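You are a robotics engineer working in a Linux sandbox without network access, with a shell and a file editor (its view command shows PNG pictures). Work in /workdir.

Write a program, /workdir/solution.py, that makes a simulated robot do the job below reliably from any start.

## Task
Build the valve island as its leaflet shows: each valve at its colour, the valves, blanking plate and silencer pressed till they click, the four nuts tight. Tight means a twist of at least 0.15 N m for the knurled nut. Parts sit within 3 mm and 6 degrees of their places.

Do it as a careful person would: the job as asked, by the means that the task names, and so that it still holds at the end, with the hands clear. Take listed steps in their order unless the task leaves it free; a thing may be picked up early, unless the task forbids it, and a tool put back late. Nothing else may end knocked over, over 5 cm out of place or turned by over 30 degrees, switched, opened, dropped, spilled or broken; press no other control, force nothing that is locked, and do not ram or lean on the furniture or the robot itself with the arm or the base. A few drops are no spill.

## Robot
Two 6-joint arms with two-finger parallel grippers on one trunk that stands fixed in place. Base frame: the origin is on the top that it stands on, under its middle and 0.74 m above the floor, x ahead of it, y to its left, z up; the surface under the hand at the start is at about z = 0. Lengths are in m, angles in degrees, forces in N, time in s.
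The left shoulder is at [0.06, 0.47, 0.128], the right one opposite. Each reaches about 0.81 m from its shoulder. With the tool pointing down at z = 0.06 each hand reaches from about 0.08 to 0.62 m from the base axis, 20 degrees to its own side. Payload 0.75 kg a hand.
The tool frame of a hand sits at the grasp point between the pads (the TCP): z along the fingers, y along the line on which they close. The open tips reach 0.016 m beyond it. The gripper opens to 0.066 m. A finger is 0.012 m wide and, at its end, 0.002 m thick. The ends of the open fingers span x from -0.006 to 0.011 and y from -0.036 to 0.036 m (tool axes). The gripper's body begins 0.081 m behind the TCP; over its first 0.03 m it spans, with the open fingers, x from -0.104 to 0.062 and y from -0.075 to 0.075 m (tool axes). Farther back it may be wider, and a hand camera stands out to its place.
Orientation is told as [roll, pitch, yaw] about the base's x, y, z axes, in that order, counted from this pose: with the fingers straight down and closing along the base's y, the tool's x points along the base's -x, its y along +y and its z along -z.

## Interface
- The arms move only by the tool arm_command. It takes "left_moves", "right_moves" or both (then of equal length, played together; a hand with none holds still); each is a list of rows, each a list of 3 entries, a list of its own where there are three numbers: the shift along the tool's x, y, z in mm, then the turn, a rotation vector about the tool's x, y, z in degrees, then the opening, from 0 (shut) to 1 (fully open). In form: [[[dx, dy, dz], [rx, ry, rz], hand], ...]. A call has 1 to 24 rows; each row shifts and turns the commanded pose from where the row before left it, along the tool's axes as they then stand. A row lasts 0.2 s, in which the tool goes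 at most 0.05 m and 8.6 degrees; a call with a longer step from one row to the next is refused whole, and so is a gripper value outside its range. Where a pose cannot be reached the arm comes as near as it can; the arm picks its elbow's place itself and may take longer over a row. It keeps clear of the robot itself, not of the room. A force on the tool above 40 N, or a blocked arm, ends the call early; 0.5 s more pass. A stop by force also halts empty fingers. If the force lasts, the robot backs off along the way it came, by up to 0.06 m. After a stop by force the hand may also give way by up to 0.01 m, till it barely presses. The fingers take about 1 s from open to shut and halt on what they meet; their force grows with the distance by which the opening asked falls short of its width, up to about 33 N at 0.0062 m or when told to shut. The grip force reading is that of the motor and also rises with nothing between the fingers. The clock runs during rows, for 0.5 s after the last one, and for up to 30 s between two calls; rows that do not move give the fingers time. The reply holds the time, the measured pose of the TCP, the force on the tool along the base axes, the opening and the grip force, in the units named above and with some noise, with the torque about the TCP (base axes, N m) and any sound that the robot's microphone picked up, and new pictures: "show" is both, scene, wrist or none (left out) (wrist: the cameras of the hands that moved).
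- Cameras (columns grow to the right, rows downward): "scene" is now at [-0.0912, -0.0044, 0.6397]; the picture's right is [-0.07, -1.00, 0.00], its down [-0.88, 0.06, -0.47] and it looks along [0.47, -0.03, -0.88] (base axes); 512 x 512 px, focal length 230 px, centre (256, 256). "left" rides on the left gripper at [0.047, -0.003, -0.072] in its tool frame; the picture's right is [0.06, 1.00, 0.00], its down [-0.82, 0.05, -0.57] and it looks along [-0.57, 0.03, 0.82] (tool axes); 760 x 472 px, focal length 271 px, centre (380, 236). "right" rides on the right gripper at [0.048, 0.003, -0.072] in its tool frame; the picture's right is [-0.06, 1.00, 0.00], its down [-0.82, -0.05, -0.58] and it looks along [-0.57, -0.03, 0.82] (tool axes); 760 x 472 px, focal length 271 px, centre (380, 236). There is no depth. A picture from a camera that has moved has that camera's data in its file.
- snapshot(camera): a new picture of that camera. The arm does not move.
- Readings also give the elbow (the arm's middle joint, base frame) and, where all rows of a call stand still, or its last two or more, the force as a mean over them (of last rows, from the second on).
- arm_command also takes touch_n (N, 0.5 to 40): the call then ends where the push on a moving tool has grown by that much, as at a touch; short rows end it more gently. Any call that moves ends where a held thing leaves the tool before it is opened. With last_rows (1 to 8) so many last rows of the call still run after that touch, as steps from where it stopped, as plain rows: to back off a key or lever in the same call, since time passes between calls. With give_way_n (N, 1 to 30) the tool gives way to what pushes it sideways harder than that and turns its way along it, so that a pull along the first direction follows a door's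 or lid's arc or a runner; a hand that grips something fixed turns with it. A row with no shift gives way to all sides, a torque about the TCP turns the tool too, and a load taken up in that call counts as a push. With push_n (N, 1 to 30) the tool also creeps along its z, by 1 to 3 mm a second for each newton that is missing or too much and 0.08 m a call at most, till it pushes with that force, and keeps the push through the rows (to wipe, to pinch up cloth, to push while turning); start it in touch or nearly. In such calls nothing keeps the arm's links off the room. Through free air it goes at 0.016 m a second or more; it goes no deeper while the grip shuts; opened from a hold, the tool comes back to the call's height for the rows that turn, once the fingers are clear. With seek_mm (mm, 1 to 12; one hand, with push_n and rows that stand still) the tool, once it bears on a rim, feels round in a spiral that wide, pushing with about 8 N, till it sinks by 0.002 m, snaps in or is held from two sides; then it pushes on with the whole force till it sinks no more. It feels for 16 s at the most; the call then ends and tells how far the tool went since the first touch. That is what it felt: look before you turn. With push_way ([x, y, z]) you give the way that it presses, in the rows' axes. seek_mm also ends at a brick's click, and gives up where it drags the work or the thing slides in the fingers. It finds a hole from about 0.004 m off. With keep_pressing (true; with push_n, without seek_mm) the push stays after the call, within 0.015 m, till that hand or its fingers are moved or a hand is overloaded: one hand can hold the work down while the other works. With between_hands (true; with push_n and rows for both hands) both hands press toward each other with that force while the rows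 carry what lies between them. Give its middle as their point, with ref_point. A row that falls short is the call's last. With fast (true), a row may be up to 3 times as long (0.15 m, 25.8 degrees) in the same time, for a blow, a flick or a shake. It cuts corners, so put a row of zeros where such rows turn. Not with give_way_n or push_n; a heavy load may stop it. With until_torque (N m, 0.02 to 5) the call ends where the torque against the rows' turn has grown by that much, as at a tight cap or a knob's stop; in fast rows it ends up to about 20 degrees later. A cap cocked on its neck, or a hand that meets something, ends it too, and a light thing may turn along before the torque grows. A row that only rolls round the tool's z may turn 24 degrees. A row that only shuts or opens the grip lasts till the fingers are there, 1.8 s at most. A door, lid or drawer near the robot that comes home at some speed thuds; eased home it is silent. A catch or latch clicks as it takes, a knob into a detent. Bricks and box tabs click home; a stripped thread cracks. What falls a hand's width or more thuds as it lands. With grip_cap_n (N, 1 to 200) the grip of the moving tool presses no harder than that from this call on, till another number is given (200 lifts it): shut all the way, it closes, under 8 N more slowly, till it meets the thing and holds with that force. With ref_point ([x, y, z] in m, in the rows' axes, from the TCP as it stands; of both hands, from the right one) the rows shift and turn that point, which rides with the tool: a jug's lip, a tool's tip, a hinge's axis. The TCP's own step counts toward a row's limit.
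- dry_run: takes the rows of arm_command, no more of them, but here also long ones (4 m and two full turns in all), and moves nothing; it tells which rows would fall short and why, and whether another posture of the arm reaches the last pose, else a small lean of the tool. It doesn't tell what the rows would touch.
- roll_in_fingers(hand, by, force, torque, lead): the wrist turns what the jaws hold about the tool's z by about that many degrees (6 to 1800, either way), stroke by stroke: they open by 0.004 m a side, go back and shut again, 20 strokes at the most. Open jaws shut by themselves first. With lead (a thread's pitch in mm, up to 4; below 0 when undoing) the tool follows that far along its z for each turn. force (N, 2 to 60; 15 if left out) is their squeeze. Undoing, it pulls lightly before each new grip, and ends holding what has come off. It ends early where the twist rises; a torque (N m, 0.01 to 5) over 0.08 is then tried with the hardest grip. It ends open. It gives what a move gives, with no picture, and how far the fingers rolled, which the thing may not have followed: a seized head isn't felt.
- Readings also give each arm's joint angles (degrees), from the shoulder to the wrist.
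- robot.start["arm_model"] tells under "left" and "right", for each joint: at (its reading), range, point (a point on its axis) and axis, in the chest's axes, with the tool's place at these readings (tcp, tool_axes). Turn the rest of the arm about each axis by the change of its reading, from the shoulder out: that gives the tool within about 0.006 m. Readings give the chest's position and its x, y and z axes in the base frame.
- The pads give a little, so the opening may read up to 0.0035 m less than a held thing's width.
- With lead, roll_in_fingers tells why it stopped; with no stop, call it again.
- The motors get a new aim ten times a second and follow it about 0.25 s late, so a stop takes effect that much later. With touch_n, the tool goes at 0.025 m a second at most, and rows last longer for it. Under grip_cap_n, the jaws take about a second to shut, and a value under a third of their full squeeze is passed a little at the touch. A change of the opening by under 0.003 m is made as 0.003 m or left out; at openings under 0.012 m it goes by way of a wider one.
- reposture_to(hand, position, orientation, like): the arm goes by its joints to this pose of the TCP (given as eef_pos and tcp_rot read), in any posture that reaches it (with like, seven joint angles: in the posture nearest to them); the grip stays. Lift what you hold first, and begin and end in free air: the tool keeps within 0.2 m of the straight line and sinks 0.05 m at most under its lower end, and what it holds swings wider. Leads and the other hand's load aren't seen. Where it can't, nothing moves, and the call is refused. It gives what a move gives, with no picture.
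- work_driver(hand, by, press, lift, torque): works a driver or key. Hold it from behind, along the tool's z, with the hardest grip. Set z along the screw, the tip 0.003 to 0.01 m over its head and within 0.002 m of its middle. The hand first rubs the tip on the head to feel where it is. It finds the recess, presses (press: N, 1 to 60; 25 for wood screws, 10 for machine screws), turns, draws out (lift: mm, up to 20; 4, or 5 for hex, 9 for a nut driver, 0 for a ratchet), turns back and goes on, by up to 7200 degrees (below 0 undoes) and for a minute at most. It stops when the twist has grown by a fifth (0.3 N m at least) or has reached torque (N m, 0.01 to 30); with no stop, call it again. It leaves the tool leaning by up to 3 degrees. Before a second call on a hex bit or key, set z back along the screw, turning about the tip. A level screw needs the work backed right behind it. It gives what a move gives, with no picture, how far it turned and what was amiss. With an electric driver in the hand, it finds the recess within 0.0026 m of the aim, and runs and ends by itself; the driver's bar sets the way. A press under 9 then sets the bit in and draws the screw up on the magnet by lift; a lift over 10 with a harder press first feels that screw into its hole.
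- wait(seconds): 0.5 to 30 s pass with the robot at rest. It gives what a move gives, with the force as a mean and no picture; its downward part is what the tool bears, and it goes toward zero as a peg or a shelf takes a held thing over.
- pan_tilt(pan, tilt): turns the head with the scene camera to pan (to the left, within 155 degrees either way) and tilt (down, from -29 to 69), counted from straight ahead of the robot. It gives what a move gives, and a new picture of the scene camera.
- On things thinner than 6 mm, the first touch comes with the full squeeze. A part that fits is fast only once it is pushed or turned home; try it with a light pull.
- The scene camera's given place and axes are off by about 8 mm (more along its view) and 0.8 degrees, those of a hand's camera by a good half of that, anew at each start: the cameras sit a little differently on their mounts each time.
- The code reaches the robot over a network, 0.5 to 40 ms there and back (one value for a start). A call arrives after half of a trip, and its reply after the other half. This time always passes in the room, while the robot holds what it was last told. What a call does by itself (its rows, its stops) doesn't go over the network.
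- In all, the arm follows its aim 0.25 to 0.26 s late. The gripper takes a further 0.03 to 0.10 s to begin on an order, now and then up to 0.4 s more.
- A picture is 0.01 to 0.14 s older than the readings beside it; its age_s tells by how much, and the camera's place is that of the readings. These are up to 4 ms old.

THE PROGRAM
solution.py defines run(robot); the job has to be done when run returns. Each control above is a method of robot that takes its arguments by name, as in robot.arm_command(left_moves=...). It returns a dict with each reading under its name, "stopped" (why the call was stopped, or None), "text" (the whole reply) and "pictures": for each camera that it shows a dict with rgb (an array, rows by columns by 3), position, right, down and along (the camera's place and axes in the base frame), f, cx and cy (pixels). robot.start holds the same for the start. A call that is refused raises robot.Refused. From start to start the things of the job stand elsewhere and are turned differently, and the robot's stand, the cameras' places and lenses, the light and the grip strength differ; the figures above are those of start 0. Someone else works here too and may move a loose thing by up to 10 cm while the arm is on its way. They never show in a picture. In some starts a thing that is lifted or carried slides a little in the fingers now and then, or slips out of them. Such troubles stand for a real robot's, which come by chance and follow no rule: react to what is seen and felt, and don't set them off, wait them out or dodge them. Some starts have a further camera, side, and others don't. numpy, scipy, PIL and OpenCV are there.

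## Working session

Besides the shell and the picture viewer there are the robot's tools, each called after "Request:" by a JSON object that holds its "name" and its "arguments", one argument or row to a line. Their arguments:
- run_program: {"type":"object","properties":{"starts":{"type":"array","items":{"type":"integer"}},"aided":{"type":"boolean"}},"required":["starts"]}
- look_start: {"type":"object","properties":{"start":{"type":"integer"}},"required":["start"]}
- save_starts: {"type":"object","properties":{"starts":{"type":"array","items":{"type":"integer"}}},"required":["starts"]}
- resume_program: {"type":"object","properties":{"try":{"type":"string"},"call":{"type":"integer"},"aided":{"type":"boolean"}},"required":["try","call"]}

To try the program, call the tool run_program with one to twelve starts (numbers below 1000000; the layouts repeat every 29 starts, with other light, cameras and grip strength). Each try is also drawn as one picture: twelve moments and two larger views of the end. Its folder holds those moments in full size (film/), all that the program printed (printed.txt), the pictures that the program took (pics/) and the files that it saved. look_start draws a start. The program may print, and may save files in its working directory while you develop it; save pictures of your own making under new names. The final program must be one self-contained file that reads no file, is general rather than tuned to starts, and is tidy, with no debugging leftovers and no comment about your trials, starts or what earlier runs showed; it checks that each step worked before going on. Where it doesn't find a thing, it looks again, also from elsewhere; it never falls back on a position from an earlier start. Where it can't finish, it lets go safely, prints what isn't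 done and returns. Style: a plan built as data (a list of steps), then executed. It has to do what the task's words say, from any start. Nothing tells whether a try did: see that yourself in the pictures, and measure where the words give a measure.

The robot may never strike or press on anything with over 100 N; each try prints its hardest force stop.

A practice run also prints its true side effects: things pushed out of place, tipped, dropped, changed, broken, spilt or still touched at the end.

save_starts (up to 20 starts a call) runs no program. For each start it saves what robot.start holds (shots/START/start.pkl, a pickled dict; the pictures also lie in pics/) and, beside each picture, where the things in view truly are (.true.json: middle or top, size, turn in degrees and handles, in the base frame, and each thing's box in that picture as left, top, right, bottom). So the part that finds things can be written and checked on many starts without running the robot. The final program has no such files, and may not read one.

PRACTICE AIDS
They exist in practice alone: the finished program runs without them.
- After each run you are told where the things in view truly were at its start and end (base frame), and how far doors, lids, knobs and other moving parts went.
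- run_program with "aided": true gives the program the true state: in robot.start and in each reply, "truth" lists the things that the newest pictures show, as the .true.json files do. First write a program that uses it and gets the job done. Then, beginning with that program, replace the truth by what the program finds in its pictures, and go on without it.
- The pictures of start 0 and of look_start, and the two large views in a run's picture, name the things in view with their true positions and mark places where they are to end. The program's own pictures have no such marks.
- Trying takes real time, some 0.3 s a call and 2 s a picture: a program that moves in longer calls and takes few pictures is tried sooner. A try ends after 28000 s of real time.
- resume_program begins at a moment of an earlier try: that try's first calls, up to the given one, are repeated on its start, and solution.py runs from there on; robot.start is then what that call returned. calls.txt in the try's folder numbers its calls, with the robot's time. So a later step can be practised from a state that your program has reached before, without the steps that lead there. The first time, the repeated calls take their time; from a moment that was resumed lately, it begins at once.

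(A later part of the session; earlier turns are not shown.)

Request:
{"name": "run_program", "arguments": {
  "starts": [147,148,149,150,151,152,153,154]
}}

```text
start 147: the program ran to its end; ended at 1675 s after 1056 calls; force stops 0; side effects: none; picture: runs/079_start147/film.png
truly, at the start (base frame, m): valve manifold middle [0.284, -0.087, 0.025], turned 63.0 degrees; solenoid coil middle [0.094, -0.213, 0.014], turned -74.0 degrees; solenoid coil middle [0.248, -0.452, 0.014], turned -136.0 degrees; solenoid coil middle [0.204, -0.319, 0.014], turned 88.0 degrees; solenoid coil middle [0.273, -0.304, 0.014], turned -27.0 degrees; red valve middle [0.177, 0.233, 0.036], turned -85.0 degrees; knurled nut middle [0.48, 0.084, 0.007], turned 142.0 degrees; green valve middle [0.243, 0.116, 0.036], turned -110.0 degrees; knurled nut middle [0.413, 0.119, 0.007], turned -1.0 degrees; yellow valve middle [0.233, 0.374, 0.015], turned 118.0 degrees; knurled nut middle [0.449, 0.209, 0.007], turned -164.0 degrees; blue valve middle [0.325, 0.15, 0.036], turned -98.0 degrees; knurled nut middle [0.417, 0.285, 0.007], turned 36.0 degrees; silencer middle [0.485, -0.399, 0.009], turned -31.0 degrees; blanking plate middle [0.352, -0.298, 0.01], turned -69.0 degrees; valve island leaflet middle [0.635, -0.136, 0.133], turned -88.0 degrees
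truly, at the end (base frame, m): valve manifold middle [0.284, -0.087, 0.025], turned 64.0 degrees; solenoid coil middle [0.238, -0.128, 0.08], turned 63.0 degrees; solenoid coil middle [0.28, -0.042, 0.08], turned 63.0 degrees; solenoid coil middle [0.216, -0.171, 0.08], turned 63.0 degrees; solenoid coil middle [0.259, -0.085, 0.08], turned 63.0 degrees; red valve middle [0.234, -0.18, 0.07], turned 64.0 degrees; knurled nut middle [0.243, -0.131, 0.101], turned -143.0 degrees; green valve middle [0.255, -0.137, 0.07], turned 63.0 degrees; knurled nut middle [0.221, -0.174, 0.101], turned 56.0 degrees; yellow valve middle [0.277, -0.094, 0.07], turned 63.0 degrees; knurled nut middle [0.264, -0.088, 0.101], turned -20.0 degrees; blue valve middle [0.298, -0.051, 0.07], turned 64.0 degrees; knurled nut middle [0.285, -0.045, 0.101], turned -15.0 degrees; silencer middle [0.335, 0.04, 0.063], turned 174.0 degrees; blanking plate middle [0.319, -0.008, 0.044], turned 64.0 degrees; silencer holder middle [0.38, -0.405, 0.009], turned -90.0 degrees

start 148: the program ran to its end; ended at 1635 s after 1052 calls; force stops 0; side effects: none; picture: runs/079_start148/film.png
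truly, at the start (base frame, m): valve manifold middle [0.238, -0.103, 0.025], turned -169.0 degrees; solenoid coil middle [0.306, -0.471, 0.014], turned 19.0 degrees; solenoid coil middle [0.385, -0.499, 0.014], turned 50.0 degrees; solenoid coil middle [0.191, -0.34, 0.014], turned -165.0 degrees; solenoid coil middle [0.447, -0.267, 0.014], turned -80.0 degrees; red valve middle [0.31, 0.271, 0.015], turned -123.0 degrees; knurled nut middle [0.418, 0.041, 0.007], turned 151.0 degrees; green valve middle [0.271, 0.08, 0.015], turned -32.0 degrees; knurled nut middle [0.266, 0.161, 0.007], turned 119.0 degrees; yellow valve middle [0.185, 0.362, 0.015], turned 13.0 degrees; knurled nut middle [0.478, 0.146, 0.007], turned 3.0 degrees; blue valve middle [0.188, 0.183, 0.015], turned 13.0 degrees; knurled nut middle [0.439, 0.206, 0.007], turned -71.0 degrees; silencer middle [0.287, -0.262, 0.009], turned -54.0 degrees; blanking plate middle [0.319, -0.336, 0.01], turned -93.0 degrees; valve island leaflet middle [0.6, -0.148, 0.133], turned -86.0 degrees
truly, at the end (base frame, m): valve manifold middle [0.237, -0.103, 0.025], turned -169.0 degrees; solenoid coil middle [0.345, -0.106, 0.08], turned -169.0 degrees; solenoid coil middle [0.251, -0.124, 0.08], turned -169.0 degrees; solenoid coil middle [0.204, -0.133, 0.08], turned -169.0 degrees; solenoid coil middle [0.298, -0.114, 0.08], turned -170.0 degrees; red valve middle [0.342, -0.086, 0.07], turned -169.0 degrees; knurled nut middle [0.344, -0.099, 0.101], turned 29.0 degrees; green valve middle [0.294, -0.095, 0.07], turned -169.0 degrees; knurled nut middle [0.297, -0.108, 0.101], turned -64.0 degrees; yellow valve middle [0.247, -0.104, 0.07], turned -169.0 degrees; knurled nut middle [0.25, -0.118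, 0.101], turned 54.0 degrees; blue valve middle [0.2, -0.113, 0.07], turned -168.0 degrees; knurled nut middle [0.203, -0.127, 0.101], turned -6.0 degrees; silencer middle [0.106, -0.14, 0.063], turned -79.0 degrees; blanking plate middle [0.153, -0.122, 0.044], turned -169.0 degrees; silencer holder middle [0.38, -0.405, 0.009], turned -90.0 degrees

start 149: the program ran to its end; ended at 1817 s after 1132 calls; force stops 0; side effects: none; picture: runs/079_start149/film.png
truly, at the start (base frame, m): valve manifold middle [0.317, -0.107, 0.025], turned 97.0 degrees; solenoid coil middle [0.422, -0.141, 0.014], turned -167.0 degrees; solenoid coil middle [0.438, -0.484, 0.014], turned 53.0 degrees; solenoid coil middle [0.191, -0.337, 0.014], turned -52.0 degrees; solenoid coil middle [0.25, -0.444, 0.014], turned -111.0 degrees; red valve middle [0.273, 0.262, 0.015], turned 26.0 degrees; knurled nut middle [0.245, 0.122, 0.007], turned 143.0 degrees; green valve middle [0.124, 0.081, 0.015], turned -44.0 degrees; knurled nut middle [0.235, 0.177, 0.007], turned 92.0 degrees; yellow valve middle [0.199, 0.366, 0.015], turned -54.0 degrees; knurled nut middle [0.374, 0.208, 0.007], turned 71.0 degrees; blue valve middle [0.158, 0.221, 0.015], turned -177.0 degrees; knurled nut middle [0.484, 0.379, 0.007], turned -106.0 degrees; silencer middle [0.435, -0.342, 0.009], turned -16.0 degrees; blanking plate middle [0.28, -0.336, 0.01], turned -11.0 degrees; valve island leaflet middle [0.622, -0.079, 0.133], turned -80.0 degrees
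truly, at the end (base frame, m): valve manifold middle [0.316, -0.107, 0.025], turned 97.0 degrees; solenoid coil middle [0.307, -0.214, 0.08], turned 96.0 degrees; solenoid coil middle [0.295, -0.119, 0.08], turned 96.0 degrees; solenoid coil middle [0.289, -0.071, 0.08], turned -85.0 degrees; solenoid coil middle [0.301, -0.167, 0.08], turned 99.0 degrees; red valve middle [0.327, -0.212, 0.07], turned 97.0 degrees; knurled nut middle [0.313, -0.213, 0.101], turned -124.0 degrees; green valve middle [0.321, -0.164, 0.07], turned 97.0 degrees; knurled nut middle [0.307, -0.166, 0.101], turned -167.0 degrees; yellow valve middle [0.315, -0.116, 0.07], turned 97.0 degrees; knurled nut middle [0.301, -0.118, 0.101], turned 173.0 degrees; blue valve middle [0.309, -0.069, 0.07], turned 98.0 degrees; knurled nut middle [0.295, -0.071, 0.101], turned -71.0 degrees; silencer middle [0.288, 0.027, 0.063], turned -173.0 degrees; blanking plate middle [0.303, -0.021, 0.044], turned 97.0 degrees; silencer holder middle [0.38, -0.405, 0.009], turned -90.0 degrees
red valve: the left arm didn't get where it was sent

start 150: the program ran to its end; ended at 1682 s after 1110 calls; force stops 0; side effects: none; picture: runs/079_start150/film.png
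truly, at the start (base frame, m): valve manifold middle [0.299, -0.015, 0.025], turned -137.0 degrees; solenoid coil middle [0.316, -0.243, 0.014], turned -173.0 degrees; solenoid coil middle [0.275, -0.322, 0.014], turned 83.0 degrees; solenoid coil middle [0.091, -0.237, 0.014], turned -39.0 degrees; solenoid coil middle [0.218, -0.267, 0.014], turned 169.0 degrees; red valve middle [0.199, 0.374, 0.015], turned -48.0 degrees; knurled nut middle [0.425, 0.181, 0.007], turned 154.0 degrees; green valve middle [0.164, 0.238, 0.015], turned 89.0 degrees; knurled nut middle [0.473, 0.261, 0.007], turned 153.0 degrees; yellow valve middle [0.33, 0.415, 0.015], turned 136.0 degrees; knurled nut middle [0.565, 0.34, 0.007], turned 45.0 degrees; blue valve middle [0.293, 0.212, 0.015], turned 17.0 degrees; knurled nut middle [0.432, 0.46, 0.007], turned -140.0 degrees; silencer middle [0.275, -0.426, 0.009], turned 118.0 degrees; blanking plate middle [0.42, -0.198, 0.01], turned 114.0 degrees; valve island leaflet middle [0.628, 0.005, 0.133], turned -83.0 degrees
truly, at the end (base frame, m): valve manifold middle [0.298, -0.015, 0.025], turned -137.0 degrees; solenoid coil middle [0.357, 0.006, 0.08], turned -136.0 degrees; solenoid coil middle [0.32, -0.025, 0.08], turned -138.0 degrees; solenoid coil middle [0.392, 0.039, 0.08], turned -138.0 degrees; solenoid coil middle [0.286, -0.058, 0.08], turned -138.0 degrees; red valve middle [0.378, 0.054, 0.07], turned -137.0 degrees; knurled nut middle [0.282, -0.054, 0.101], turned -6.0 degrees; green valve middle [0.343, 0.022, 0.07], turned -137.0 degrees; knurled nut middle [0.317, -0.021, 0.101], turned -9.0 degrees; yellow valve middle [0.308, -0.011, 0.07], turned -138.0 degrees; knurled nut middle [0.352, 0.011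, 0.101], turned -46.0 degrees; blue valve middle [0.272, -0.043, 0.07], turned -138.0 degrees; knurled nut middle [0.388, 0.044, 0.101], turned 120.0 degrees; silencer middle [0.205, -0.115, 0.063], turned -48.0 degrees; blanking plate middle [0.237, -0.076, 0.044], turned -137.0 degrees; silencer holder middle [0.38, -0.305, 0.009], turned -90.0 degrees

start 151: the program ran to its end; ended at 1876 s after 1212 calls; force stops 0; side effects: none; picture: runs/079_start151/film.png
truly, at the start (base frame, m): valve manifold middle [0.374, 0.029, 0.025], turned -96.0 degrees; solenoid coil middle [0.211, -0.034, 0.014], turned -95.0 degrees; solenoid coil middle [0.131, -0.158, 0.014], turned -66.0 degrees; solenoid coil middle [0.158, -0.3, 0.014], turned 180.0 degrees; solenoid coil middle [0.464, -0.312, 0.014], turned -156.0 degrees; red valve middle [0.289, 0.348, 0.036], turned -90.0 degrees; knurled nut middle [0.514, 0.213, 0.007], turned -92.0 degrees; green valve middle [0.197, 0.083, 0.015], turned -78.0 degrees; knurled nut middle [0.233, 0.291, 0.007], turned -4.0 degrees; yellow valve middle [0.242, 0.438, 0.015], turned 2.0 degrees; knurled nut middle [0.452, 0.413, 0.007], turned -75.0 degrees; blue valve middle [0.137, 0.294, 0.015], turned -65.0 degrees; knurled nut middle [0.421, 0.517, 0.007], turned 134.0 degrees; silencer middle [0.23, -0.334, 0.009], turned -84.0 degrees; blanking plate middle [0.209, -0.199, 0.01], turned -132.0 degrees; valve island leaflet middle [0.586, -0.039, 0.133], turned -82.0 degrees
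truly, at the end (base frame, m): valve manifold middle [0.374, 0.029, 0.025], turned -96.0 degrees; solenoid coil middle [0.408, 0.132, 0.08], turned -95.0 degrees; solenoid coil middle [0.403, 0.083, 0.08], turned -96.0 degrees; solenoid coil middle [0.398, 0.036, 0.08], turned -96.0 degrees; solenoid coil middle [0.393, -0.011, 0.08], turned -95.0 degrees; red valve middle [0.388, 0.133, 0.07], turned -97.0 degrees; knurled nut middle [0.387, -0.011, 0.101], turned 32.0 degrees; green valve middle [0.383, 0.086, 0.07], turned -97.0 degrees; knurled nut middle [0.392, 0.037, 0.101], turned -110.0 degrees; yellow valve middle [0.378, 0.038, 0.07], turned -96.0 degrees; knurled nut middle [0.402, 0.132, 0.101], turned -171.0 degrees; blue valve middle [0.373, -0.01, 0.07], turned -96.0 degrees; knurled nut middle [0.397, 0.084, 0.101], turned 46.0 degrees; silencer middle [0.371, -0.108, 0.063], turned -151.0 degrees; blanking plate middle [0.368, -0.058, 0.044], turned -96.0 degrees; silencer holder middle [0.38, -0.305, 0.009], turned -90.0 degrees
yellow valve: the left arm was stopped in row 5 (left hand): the held thing left the tool; the commanded pose is now the measured one
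green coil: the fingers don't hold the coil as they should

start 152: the program ran to its end; ended at 1917 s after 1169 calls; force stops 0; side effects: none; picture: runs/079_start152/film.png
truly, at the start (base frame, m): valve manifold middle [0.3, -0.118, 0.025], turned -86.0 degrees; solenoid coil middle [0.162, -0.151, 0.014], turned -62.0 degrees; solenoid coil middle [0.417, -0.137, 0.014], turned 5.0 degrees; solenoid coil middle [0.205, -0.461, 0.014], turned 37.0 degrees; solenoid coil middle [0.426, -0.505, 0.014], turned 90.0 degrees; red valve middle [0.363, 0.307, 0.015], turned -94.0 degrees; knurled nut middle [0.45, 0.219, 0.007], turned 160.0 degrees; green valve middle [0.137, 0.093, 0.015], turned -51.0 degrees; knurled nut middle [0.377, 0.191, 0.007], turned -112.0 degrees; yellow valve middle [0.096, 0.189, 0.015], turned 50.0 degrees; knurled nut middle [0.484, 0.317, 0.007], turned -112.0 degrees; blue valve middle [0.291, 0.162, 0.015], turned 124.0 degrees; knurled nut middle [0.367, 0.465, 0.007], turned -67.0 degrees; silencer middle [0.32, -0.415, 0.009], turned -121.0 degrees; blanking plate middle [0.202, -0.33, 0.01], turned 83.0 degrees; valve island leaflet middle [0.587, -0.127, 0.133], turned -79.0 degrees
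truly, at the end (base frame, m): valve manifold middle [0.3, -0.118, 0.025], turned -86.0 degrees; solenoid coil middle [0.322, -0.107, 0.08], turned -87.0 degrees; solenoid coil middle [0.319, -0.059, 0.08], turned -87.0 degrees; solenoid coil middle [0.326, -0.155, 0.08], turned -86.0 degrees; solenoid coil middle [0.315, -0.011, 0.08], turned -86.0 degrees; red valve middle [0.295, -0.012, 0.07], turned -86.0 degrees; knurled nut middle [0.313, -0.059, 0.101], turned -159.0 degrees; green valve middle [0.299, -0.06, 0.07], turned -85.0 degrees; knurled nut middle [0.309, -0.011, 0.101], turned 168.0 degrees; yellow valve middle [0.302, -0.108, 0.07], turned -86.0 degrees; knurled nut middle [0.316, -0.107, 0.101], turned -177.0 degrees; blue valve middle [0.306, -0.156, 0.07], turned -86.0 degrees; knurled nut middle [0.32, -0.155, 0.101], turned -142.0 degrees; silencer middle [0.321, -0.253, 0.063], turned 123.0 degrees; blanking plate middle [0.309, -0.204, 0.044], turned -86.0 degrees; silencer holder middle [0.38, -0.405, 0.009], turned -90.0 degrees
yellow valve: the left arm was stopped in row 5 (left hand): the held thing left the tool; the commanded pose is now the measured one
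red coil: the fingers don't hold the coil as they should

start 153: the program ran to its end; ended at 1799 s after 1141 calls; force stops 0; side effects: none; picture: runs/079_start153/film.png
truly, at the start (base frame, m): valve manifold middle [0.33, -0.133, 0.025], turned -63.0 degrees; solenoid coil middle [0.252, -0.442, 0.014], turned -119.0 degrees; solenoid coil middle [0.182, -0.272, 0.014], turned -178.0 degrees; solenoid coil middle [0.251, -0.357, 0.014], turned 179.0 degrees; solenoid coil middle [0.184, -0.547, 0.014], turned -29.0 degrees; red valve middle [0.164, 0.258, 0.015], turned -155.0 degrees; knurled nut middle [0.411, 0.143, 0.007], turned 60.0 degrees; green valve middle [0.167, 0.138, 0.015], turned -16.0 degrees; knurled nut middle [0.384, 0.214, 0.007], turned -101.0 degrees; yellow valve middle [0.275, 0.341, 0.015], turned 148.0 degrees; knurled nut middle [0.52, 0.267, 0.007], turned -123.0 degrees; blue valve middle [0.295, 0.228, 0.015], turned 175.0 degrees; knurled nut middle [0.45, 0.281, 0.007], turned -103.0 degrees; silencer middle [0.41, -0.473, 0.009], turned -65.0 degrees; blanking plate middle [0.514, -0.366, 0.01], turned 8.0 degrees; valve island leaflet middle [0.604, -0.048, 0.133], turned -95.0 degrees
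truly, at the end (base frame, m): valve manifold middle [0.33, -0.133, 0.025], turned -63.0 degrees; solenoid coil middle [0.303, -0.027, 0.08], turned -63.0 degrees; solenoid coil middle [0.325, -0.07, 0.08], turned -63.0 degrees; solenoid coil middle [0.346, -0.114, 0.08], turned -63.0 degrees; solenoid coil middle [0.367, -0.157, 0.08], turned -64.0 degrees; red valve middle [0.285, -0.037, 0.07], turned -63.0 degrees; knurled nut middle [0.298, -0.031, 0.101], turned 14.0 degrees; green valve middle [0.307, -0.08, 0.07], turned -63.0 degrees; knurled nut middle [0.362, -0.159, 0.101], turned 157.0 degrees; yellow valve middle [0.328, -0.123, 0.07], turned -64.0 degrees; knurled nut middle [0.341, -0.117, 0.101], turned 39.0 degrees; blue valve middle [0.35, -0.166, 0.07], turned -63.0 degrees; knurled nut middle [0.319, -0.074, 0.101], turned 130.0 degrees; silencer middle [0.401, -0.25, 0.063], turned -171.0 degrees; blanking plate middle [0.371, -0.209, 0.044], turned -63.0 degrees; silencer holder middle [0.38, -0.405, 0.009], turned -90.0 degrees
green nut: the left arm was stopped in row 6 (left hand): the held thing left the tool; the commanded pose is now the measured one

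start 154: the program ran to its end; ended at 1702 s after 1102 calls; force stops 0; side effects: none; picture: runs/079_start154/film.png
truly, at the start (base frame, m): valve manifold middle [0.338, -0.117, 0.025], turned 93.0 degrees; solenoid coil middle [0.096, -0.306, 0.014], turned 87.0 degrees; solenoid coil middle [0.324, -0.512, 0.014], turned -151.0 degrees; solenoid coil middle [0.211, -0.572, 0.014], turned -53.0 degrees; solenoid coil middle [0.204, -0.284, 0.014], turned -129.0 degrees; red valve middle [0.336, 0.281, 0.036], turned -116.0 degrees; knurled nut middle [0.402, 0.146, 0.007], turned -10.0 degrees; green valve middle [0.218, 0.153, 0.015], turned 96.0 degrees; knurled nut middle [0.309, 0.126, 0.007], turned -2.0 degrees; yellow valve middle [0.281, 0.421, 0.015], turned -122.0 degrees; knurled nut middle [0.46, 0.327, 0.007], turned 71.0 degrees; blue valve middle [0.322, 0.208, 0.015], turned -68.0 degrees; knurled nut middle [0.534, 0.391, 0.007], turned -178.0 degrees; silencer middle [0.274, -0.434, 0.009], turned -30.0 degrees; blanking plate middle [0.418, -0.33, 0.01], turned -176.0 degrees; valve island leaflet middle [0.621, -0.03, 0.133], turned -100.0 degrees
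truly, at the end (base frame, m): valve manifold middle [0.338, -0.117, 0.025], turned 93.0 degrees; solenoid coil middle [0.313, -0.08, 0.08], turned 93.0 degrees; solenoid coil middle [0.322, -0.223, 0.08], turned 94.0 degrees; solenoid coil middle [0.315, -0.128, 0.08], turned 93.0 degrees; solenoid coil middle [0.319, -0.175, 0.08], turned 93.0 degrees; red valve middle [0.341, -0.222, 0.07], turned 93.0 degrees; knurled nut middle [0.325, -0.175, 0.101], turned 99.0 degrees; green valve middle [0.339, -0.174, 0.07], turned 93.0 degrees; knurled nut middle [0.327, -0.223, 0.101], turned -72.0 degrees; yellow valve middle [0.336, -0.126, 0.07], turned 93.0 degrees; knurled nut middle [0.322, -0.127, 0.101], turned 123.0 degrees; blue valve middle [0.333, -0.079, 0.07], turned 93.0 degrees; knurled nut middle [0.319, -0.079, 0.101], turned -81.0 degrees; silencer middle [0.319, 0.019, 0.063], turned -177.0 degrees; blanking plate middle [0.33, -0.031, 0.044], turned 93.0 degrees; silencer holder middle [0.38, -0.405, 0.009], turned -90.0 degrees
```

View /workdir/runs/079_start149/film.png

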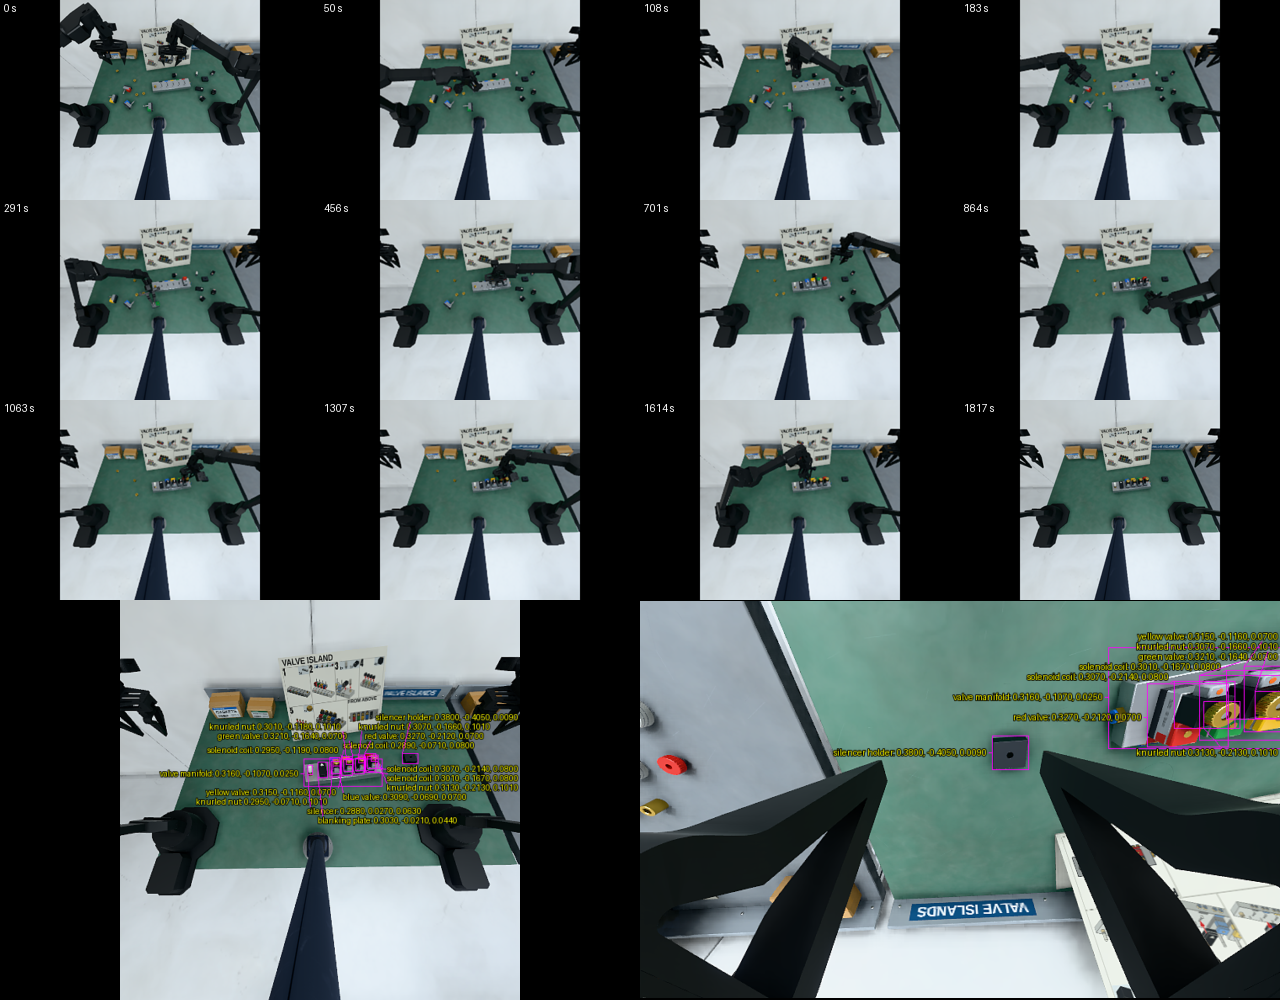

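```bash
cd /workdir; cat pp.py; ls runs/079_start149/pics/*.png | xargs -n1 basename | sed 's/.png//' | tr '\n' ' '
```

```text
import sys,glob,cv2,numpy as np
from dev import tile
run=sys.argv[1]; ims=[]
for a in sys.argv[2:]:
    f=glob.glob(f'runs/{run}/pics/{int(a):03d}_*.png')[0]; im=cv2.imread(f)
    im=(255*(im/255.)**.7).astype(np.uint8)
    if 'scene' not in f: im=im[:400,160:600]
    im=cv2.resize(im,None,fx=2,fy=2,interpolation=cv2.INTER_CUBIC); cv2.putText(im,a,(5,30),0,1,(0,255,255),2); ims.append(im)
n=len(ims); cv2.imwrite('v/a.png',tile(ims,min(n,3),(620,560) if n>2 else (880,800)))
000_left 000_right 000_scene 006_scene 009_left 012_left 014_left 017_left 019_left 022_left 024_left 027_left 029_left 032_left 038_right 042_right 045_right 048_right 051_right 053_right 056_right 058_right 061_right 063_right 066_scene 069_left 083_scene 086_left 090_left 092_left 097_left 1007_right 1029_right 102_left 1040_right 1043_right 1047_left 1049_left 1051_left 1058_left 1062_left 1064_left 1080_right 1087_right 1100_right 1109_right 1118_right 1128_right 112_right 1137_right 1148_right 114_right 1170_right 1181_right 1185_right 1187_right 1189_right 1193_left 1195_scene 120_right 123_right 125_right 140_left 142_left 144_left 150_left 154_left 166_right 168_right 173_right 176_right 179_right 197_left 199_left 201_left 206_left 211_left 219_left 221_left 227_left 232_left 244_right 246_right 252_right 255_right 257_right 277_left 279_left 281_left 289_left 293_left 305_right 307_right 314_right 317_right 319_right 337_right 341_right 343_right 348_right 352_right 354_right 370_right 372_right 374_right 379_right 383_right 385_right 403_left 419_right 421_right 423_right 427_right 429_right 434_right 437_right 439_right 456_right 459_right 461_right 466_right 470_right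 472_right 489_right 491_right 493_right 498_right 501_right 503_right 519_right 522_right 524_right 531_right 535_right 544_right 547_right 554_right 558_right 566_right 568_right 575_right 579_right 582_right 597_right 599_right 602_right 604_right 609_right 612_right 615_right 629_right 636_right 649_right 659_right 668_right 681_right 690_right 702_right 724_right 732_right 736_right 740_left 742_left 747_left 751_left 761_right 763_right 769_right 772_right 774_right 789_right 796_right 805_right 815_right 824_right 833_right 842_right 851_right 874_right 884_right 887_right 891_left 893_left 895_left 900_left 905_left 915_right 917_right 922_right 925_right 927_right 940_right 947_right 959_right 970_right 979_right 988_right 997_right 
```

```bash
cd /workdir; python pp.py 079_start149 535 547 558 566 579 1189
```

```text
(no output)
```

View /workdir/v/a.png

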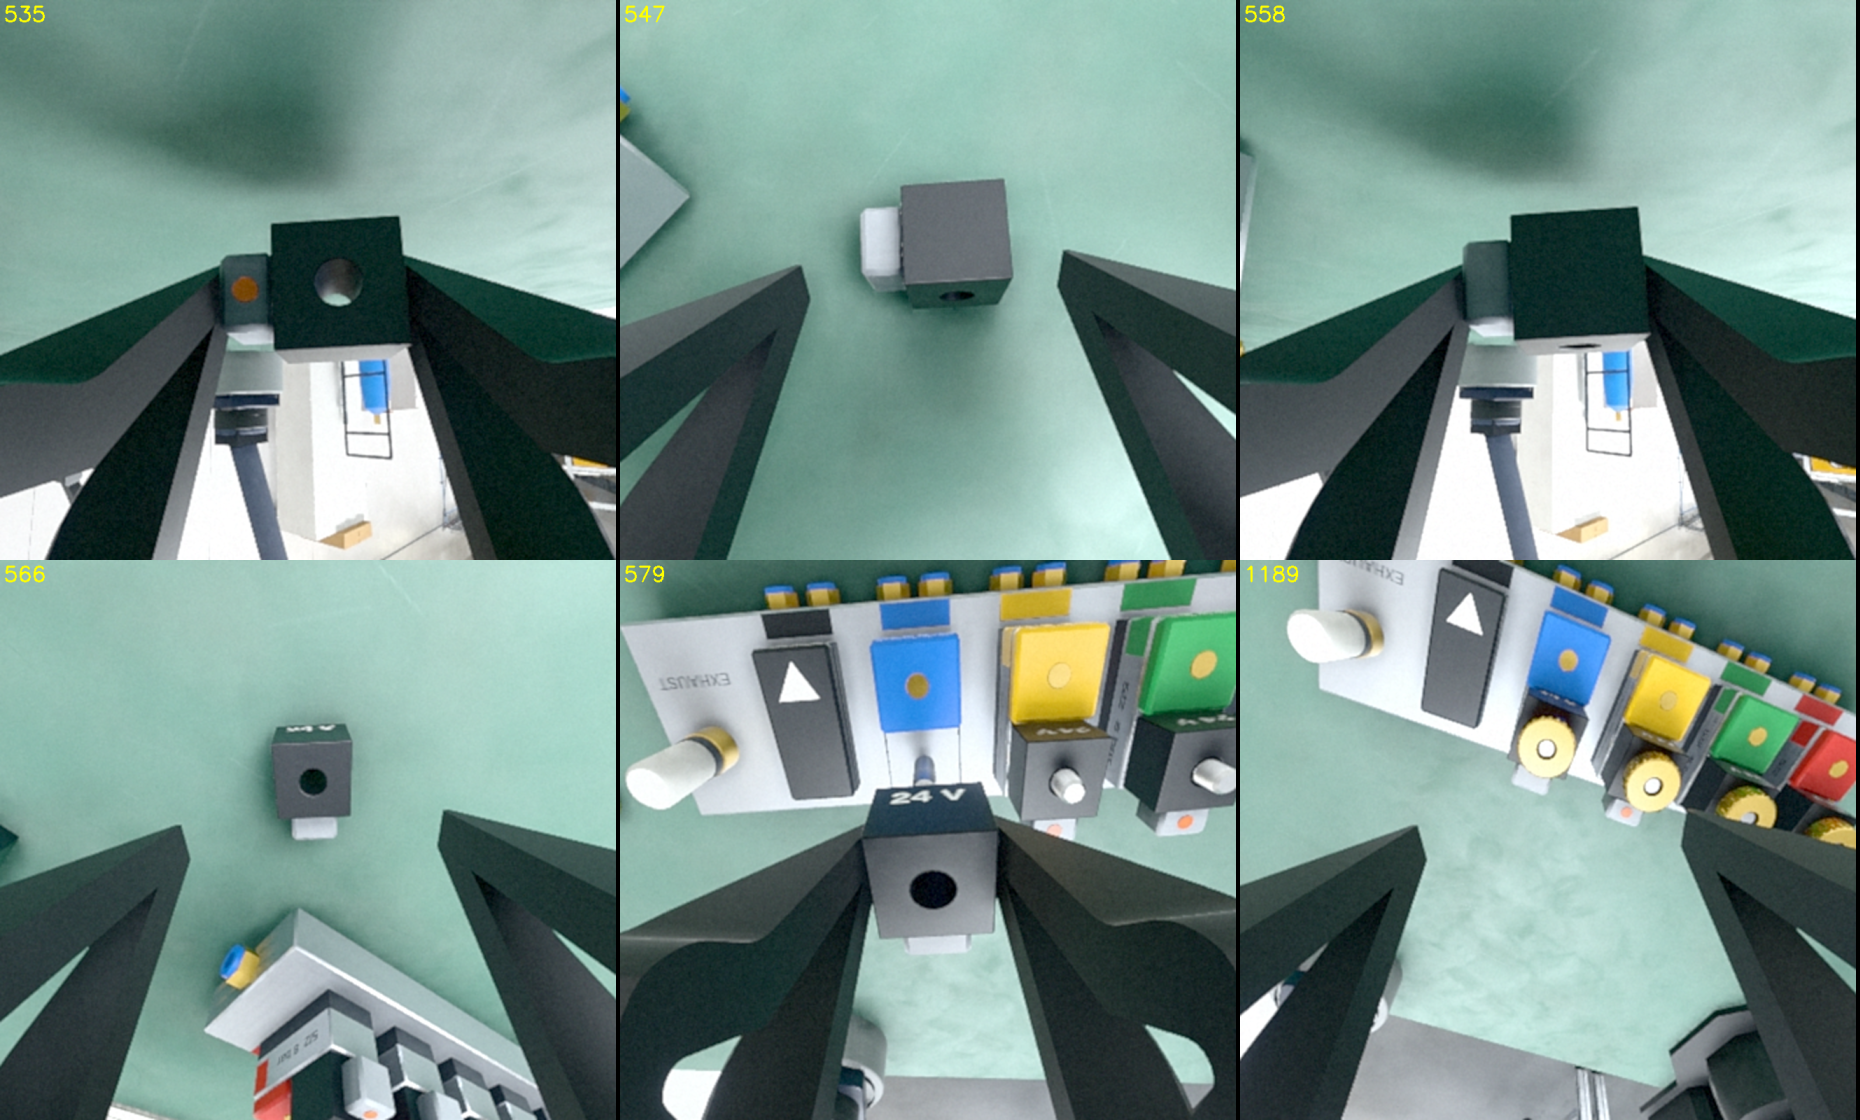

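```bash
cd /workdir; python pp.py 079_start149 519 522 524 531 493 498; sed -n '/^def evidence/,$p' src/c_vision.py
```

```text
def evidence(view, body, others):
    """For each square millimetre of the body that shows: how much more like its paint it is than like the mat."""
    grid = pixels_round(view, body)
    met, _, paints = draw([body, *others, *view.hiding], view.eye, view.rays(grid).reshape(-1, 3))
    shown, colours = view.shows(grid).ravel(), view.colours(grid, 0.7).reshape(-1, 3)
    own, bare = shown & (met == 0), shown & (met < 0)
    if not own.any() or not bare.any():
        return np.zeros(1)
    seen, drawn = contrast(colours[own] * MAT / mat_colour(colours[bare])), contrast(paints[own])
    light, hue, paint_hue = seen[:, 0], seen[:, 1:], 0.75 * drawn[:, 1:]
    shadow_hue = np.clip(hue, 0.25 * np.minimum(light, 0)[:, None], 0)
    from_mat = (norm(hue - shadow_hue) / 0.07) ** 2 + (light / np.where(light > 0, 0.35, 0.7)) ** 2
    from_paint = (norm(hue - paint_hue) / (0.12 + 0.3 * norm(paint_hue))) ** 2 + ((light - drawn[:, 0]) / 0.6) ** 2
    return np.exp(-from_paint / 2) - np.exp(-from_mat / 2)


def lacks_mark(view, body, others):
    """Whether the mark on top of a body, which is its last solid, would have to show in this picture but doesn't."""
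    grid = pixels_round(view, body)
    met, solid, paints = draw([body, *others, *view.hiding], view.eye, view.rays(grid).reshape(-1, 3))
    own = view.shows(grid).ravel() & (met == 0)
    mark = own & (solid == len(body.shape.solids) - 1)
    ring = own & ~mark & (cv2.dilate(mark.reshape(grid.shape[:2]).astype(np.uint8), np.ones((7, 7))).ravel() > 0)
    if mark.sum() < 8 or ring.sum() < 8:
        return False
    seen, drawn = (np.median(each[mark], 0) - np.median(each[ring], 0)
                   for each in (view.colours(grid, 0.5).reshape(-1, 3), paints))
    return seen @ drawn < 0.07 * (drawn @ drawn)


def shows_collar(view, nut):
    """Whether the face of a nut that looks toward the camera has the step of its collar, rather than being flat."""
    face = nut @ pose(Z * SHAPES["nut"].size[2] * ((view.eye - nut[:3, 3]) @ nut[:3, 2] > 0))
    radii = np.arange(5.7, 9.5, 0.4)
    spokes = [[(r * math.cos(a), r * math.sin(a), 0) for r in radii] for a in np.radians(range(0, 360, 15))]
    light = np.log(np.maximum(view.colours(view.pixels(apply(face, spokes)), 0.5).sum(2), 0) + 30).T
    slope, base = np.polyfit(radii, light, 1)
    return np.percentile((light - base - slope * radii[:, None]).std(0), 60) > 0.035


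Match = namedtuple("Match", "likeness kind pose")


def recognise(view, place, others, upset):
    """The kinds and resting poses that are most like what the picture shows near the place, the best first."""
    rough, weights = [], (0.4 if view.hiding else 1, 1, 1)
    for kind in UPS:
        for up in UPS[kind][0] + UPS[kind][1] * (kind in upset):
            yaws = [0] if kind in ROUND and abs(up[2]) == 1 else range(0, 360, 30)
            poses = [pose(place) @ turn(Z, yaw) @ resting(kind, up) for yaw in yaws]
            rough += [Match(likeness, kind, where)
                      for likeness, where in search(view, SHAPES[kind], poses, 32, others, 22, 3, weights)[:2]]
    fine = []
    for _, kind, where in sorted(rough, key=lambda match: -match.likeness)[:5]:
        about = pose(apply(where, SHAPES[kind].middle))
        poses = [about @ turn(Z, yaw) @ inverse(about) @ where for yaw in range(-15, 16, 5)]
        likeness, where = search(view, SHAPES[kind], poses, 8, others, 44, 5, weights)[0]
        fine.append(Match(likeness, kind, where))
    return sorted(fine, key=lambda match: -match.likeness)
```

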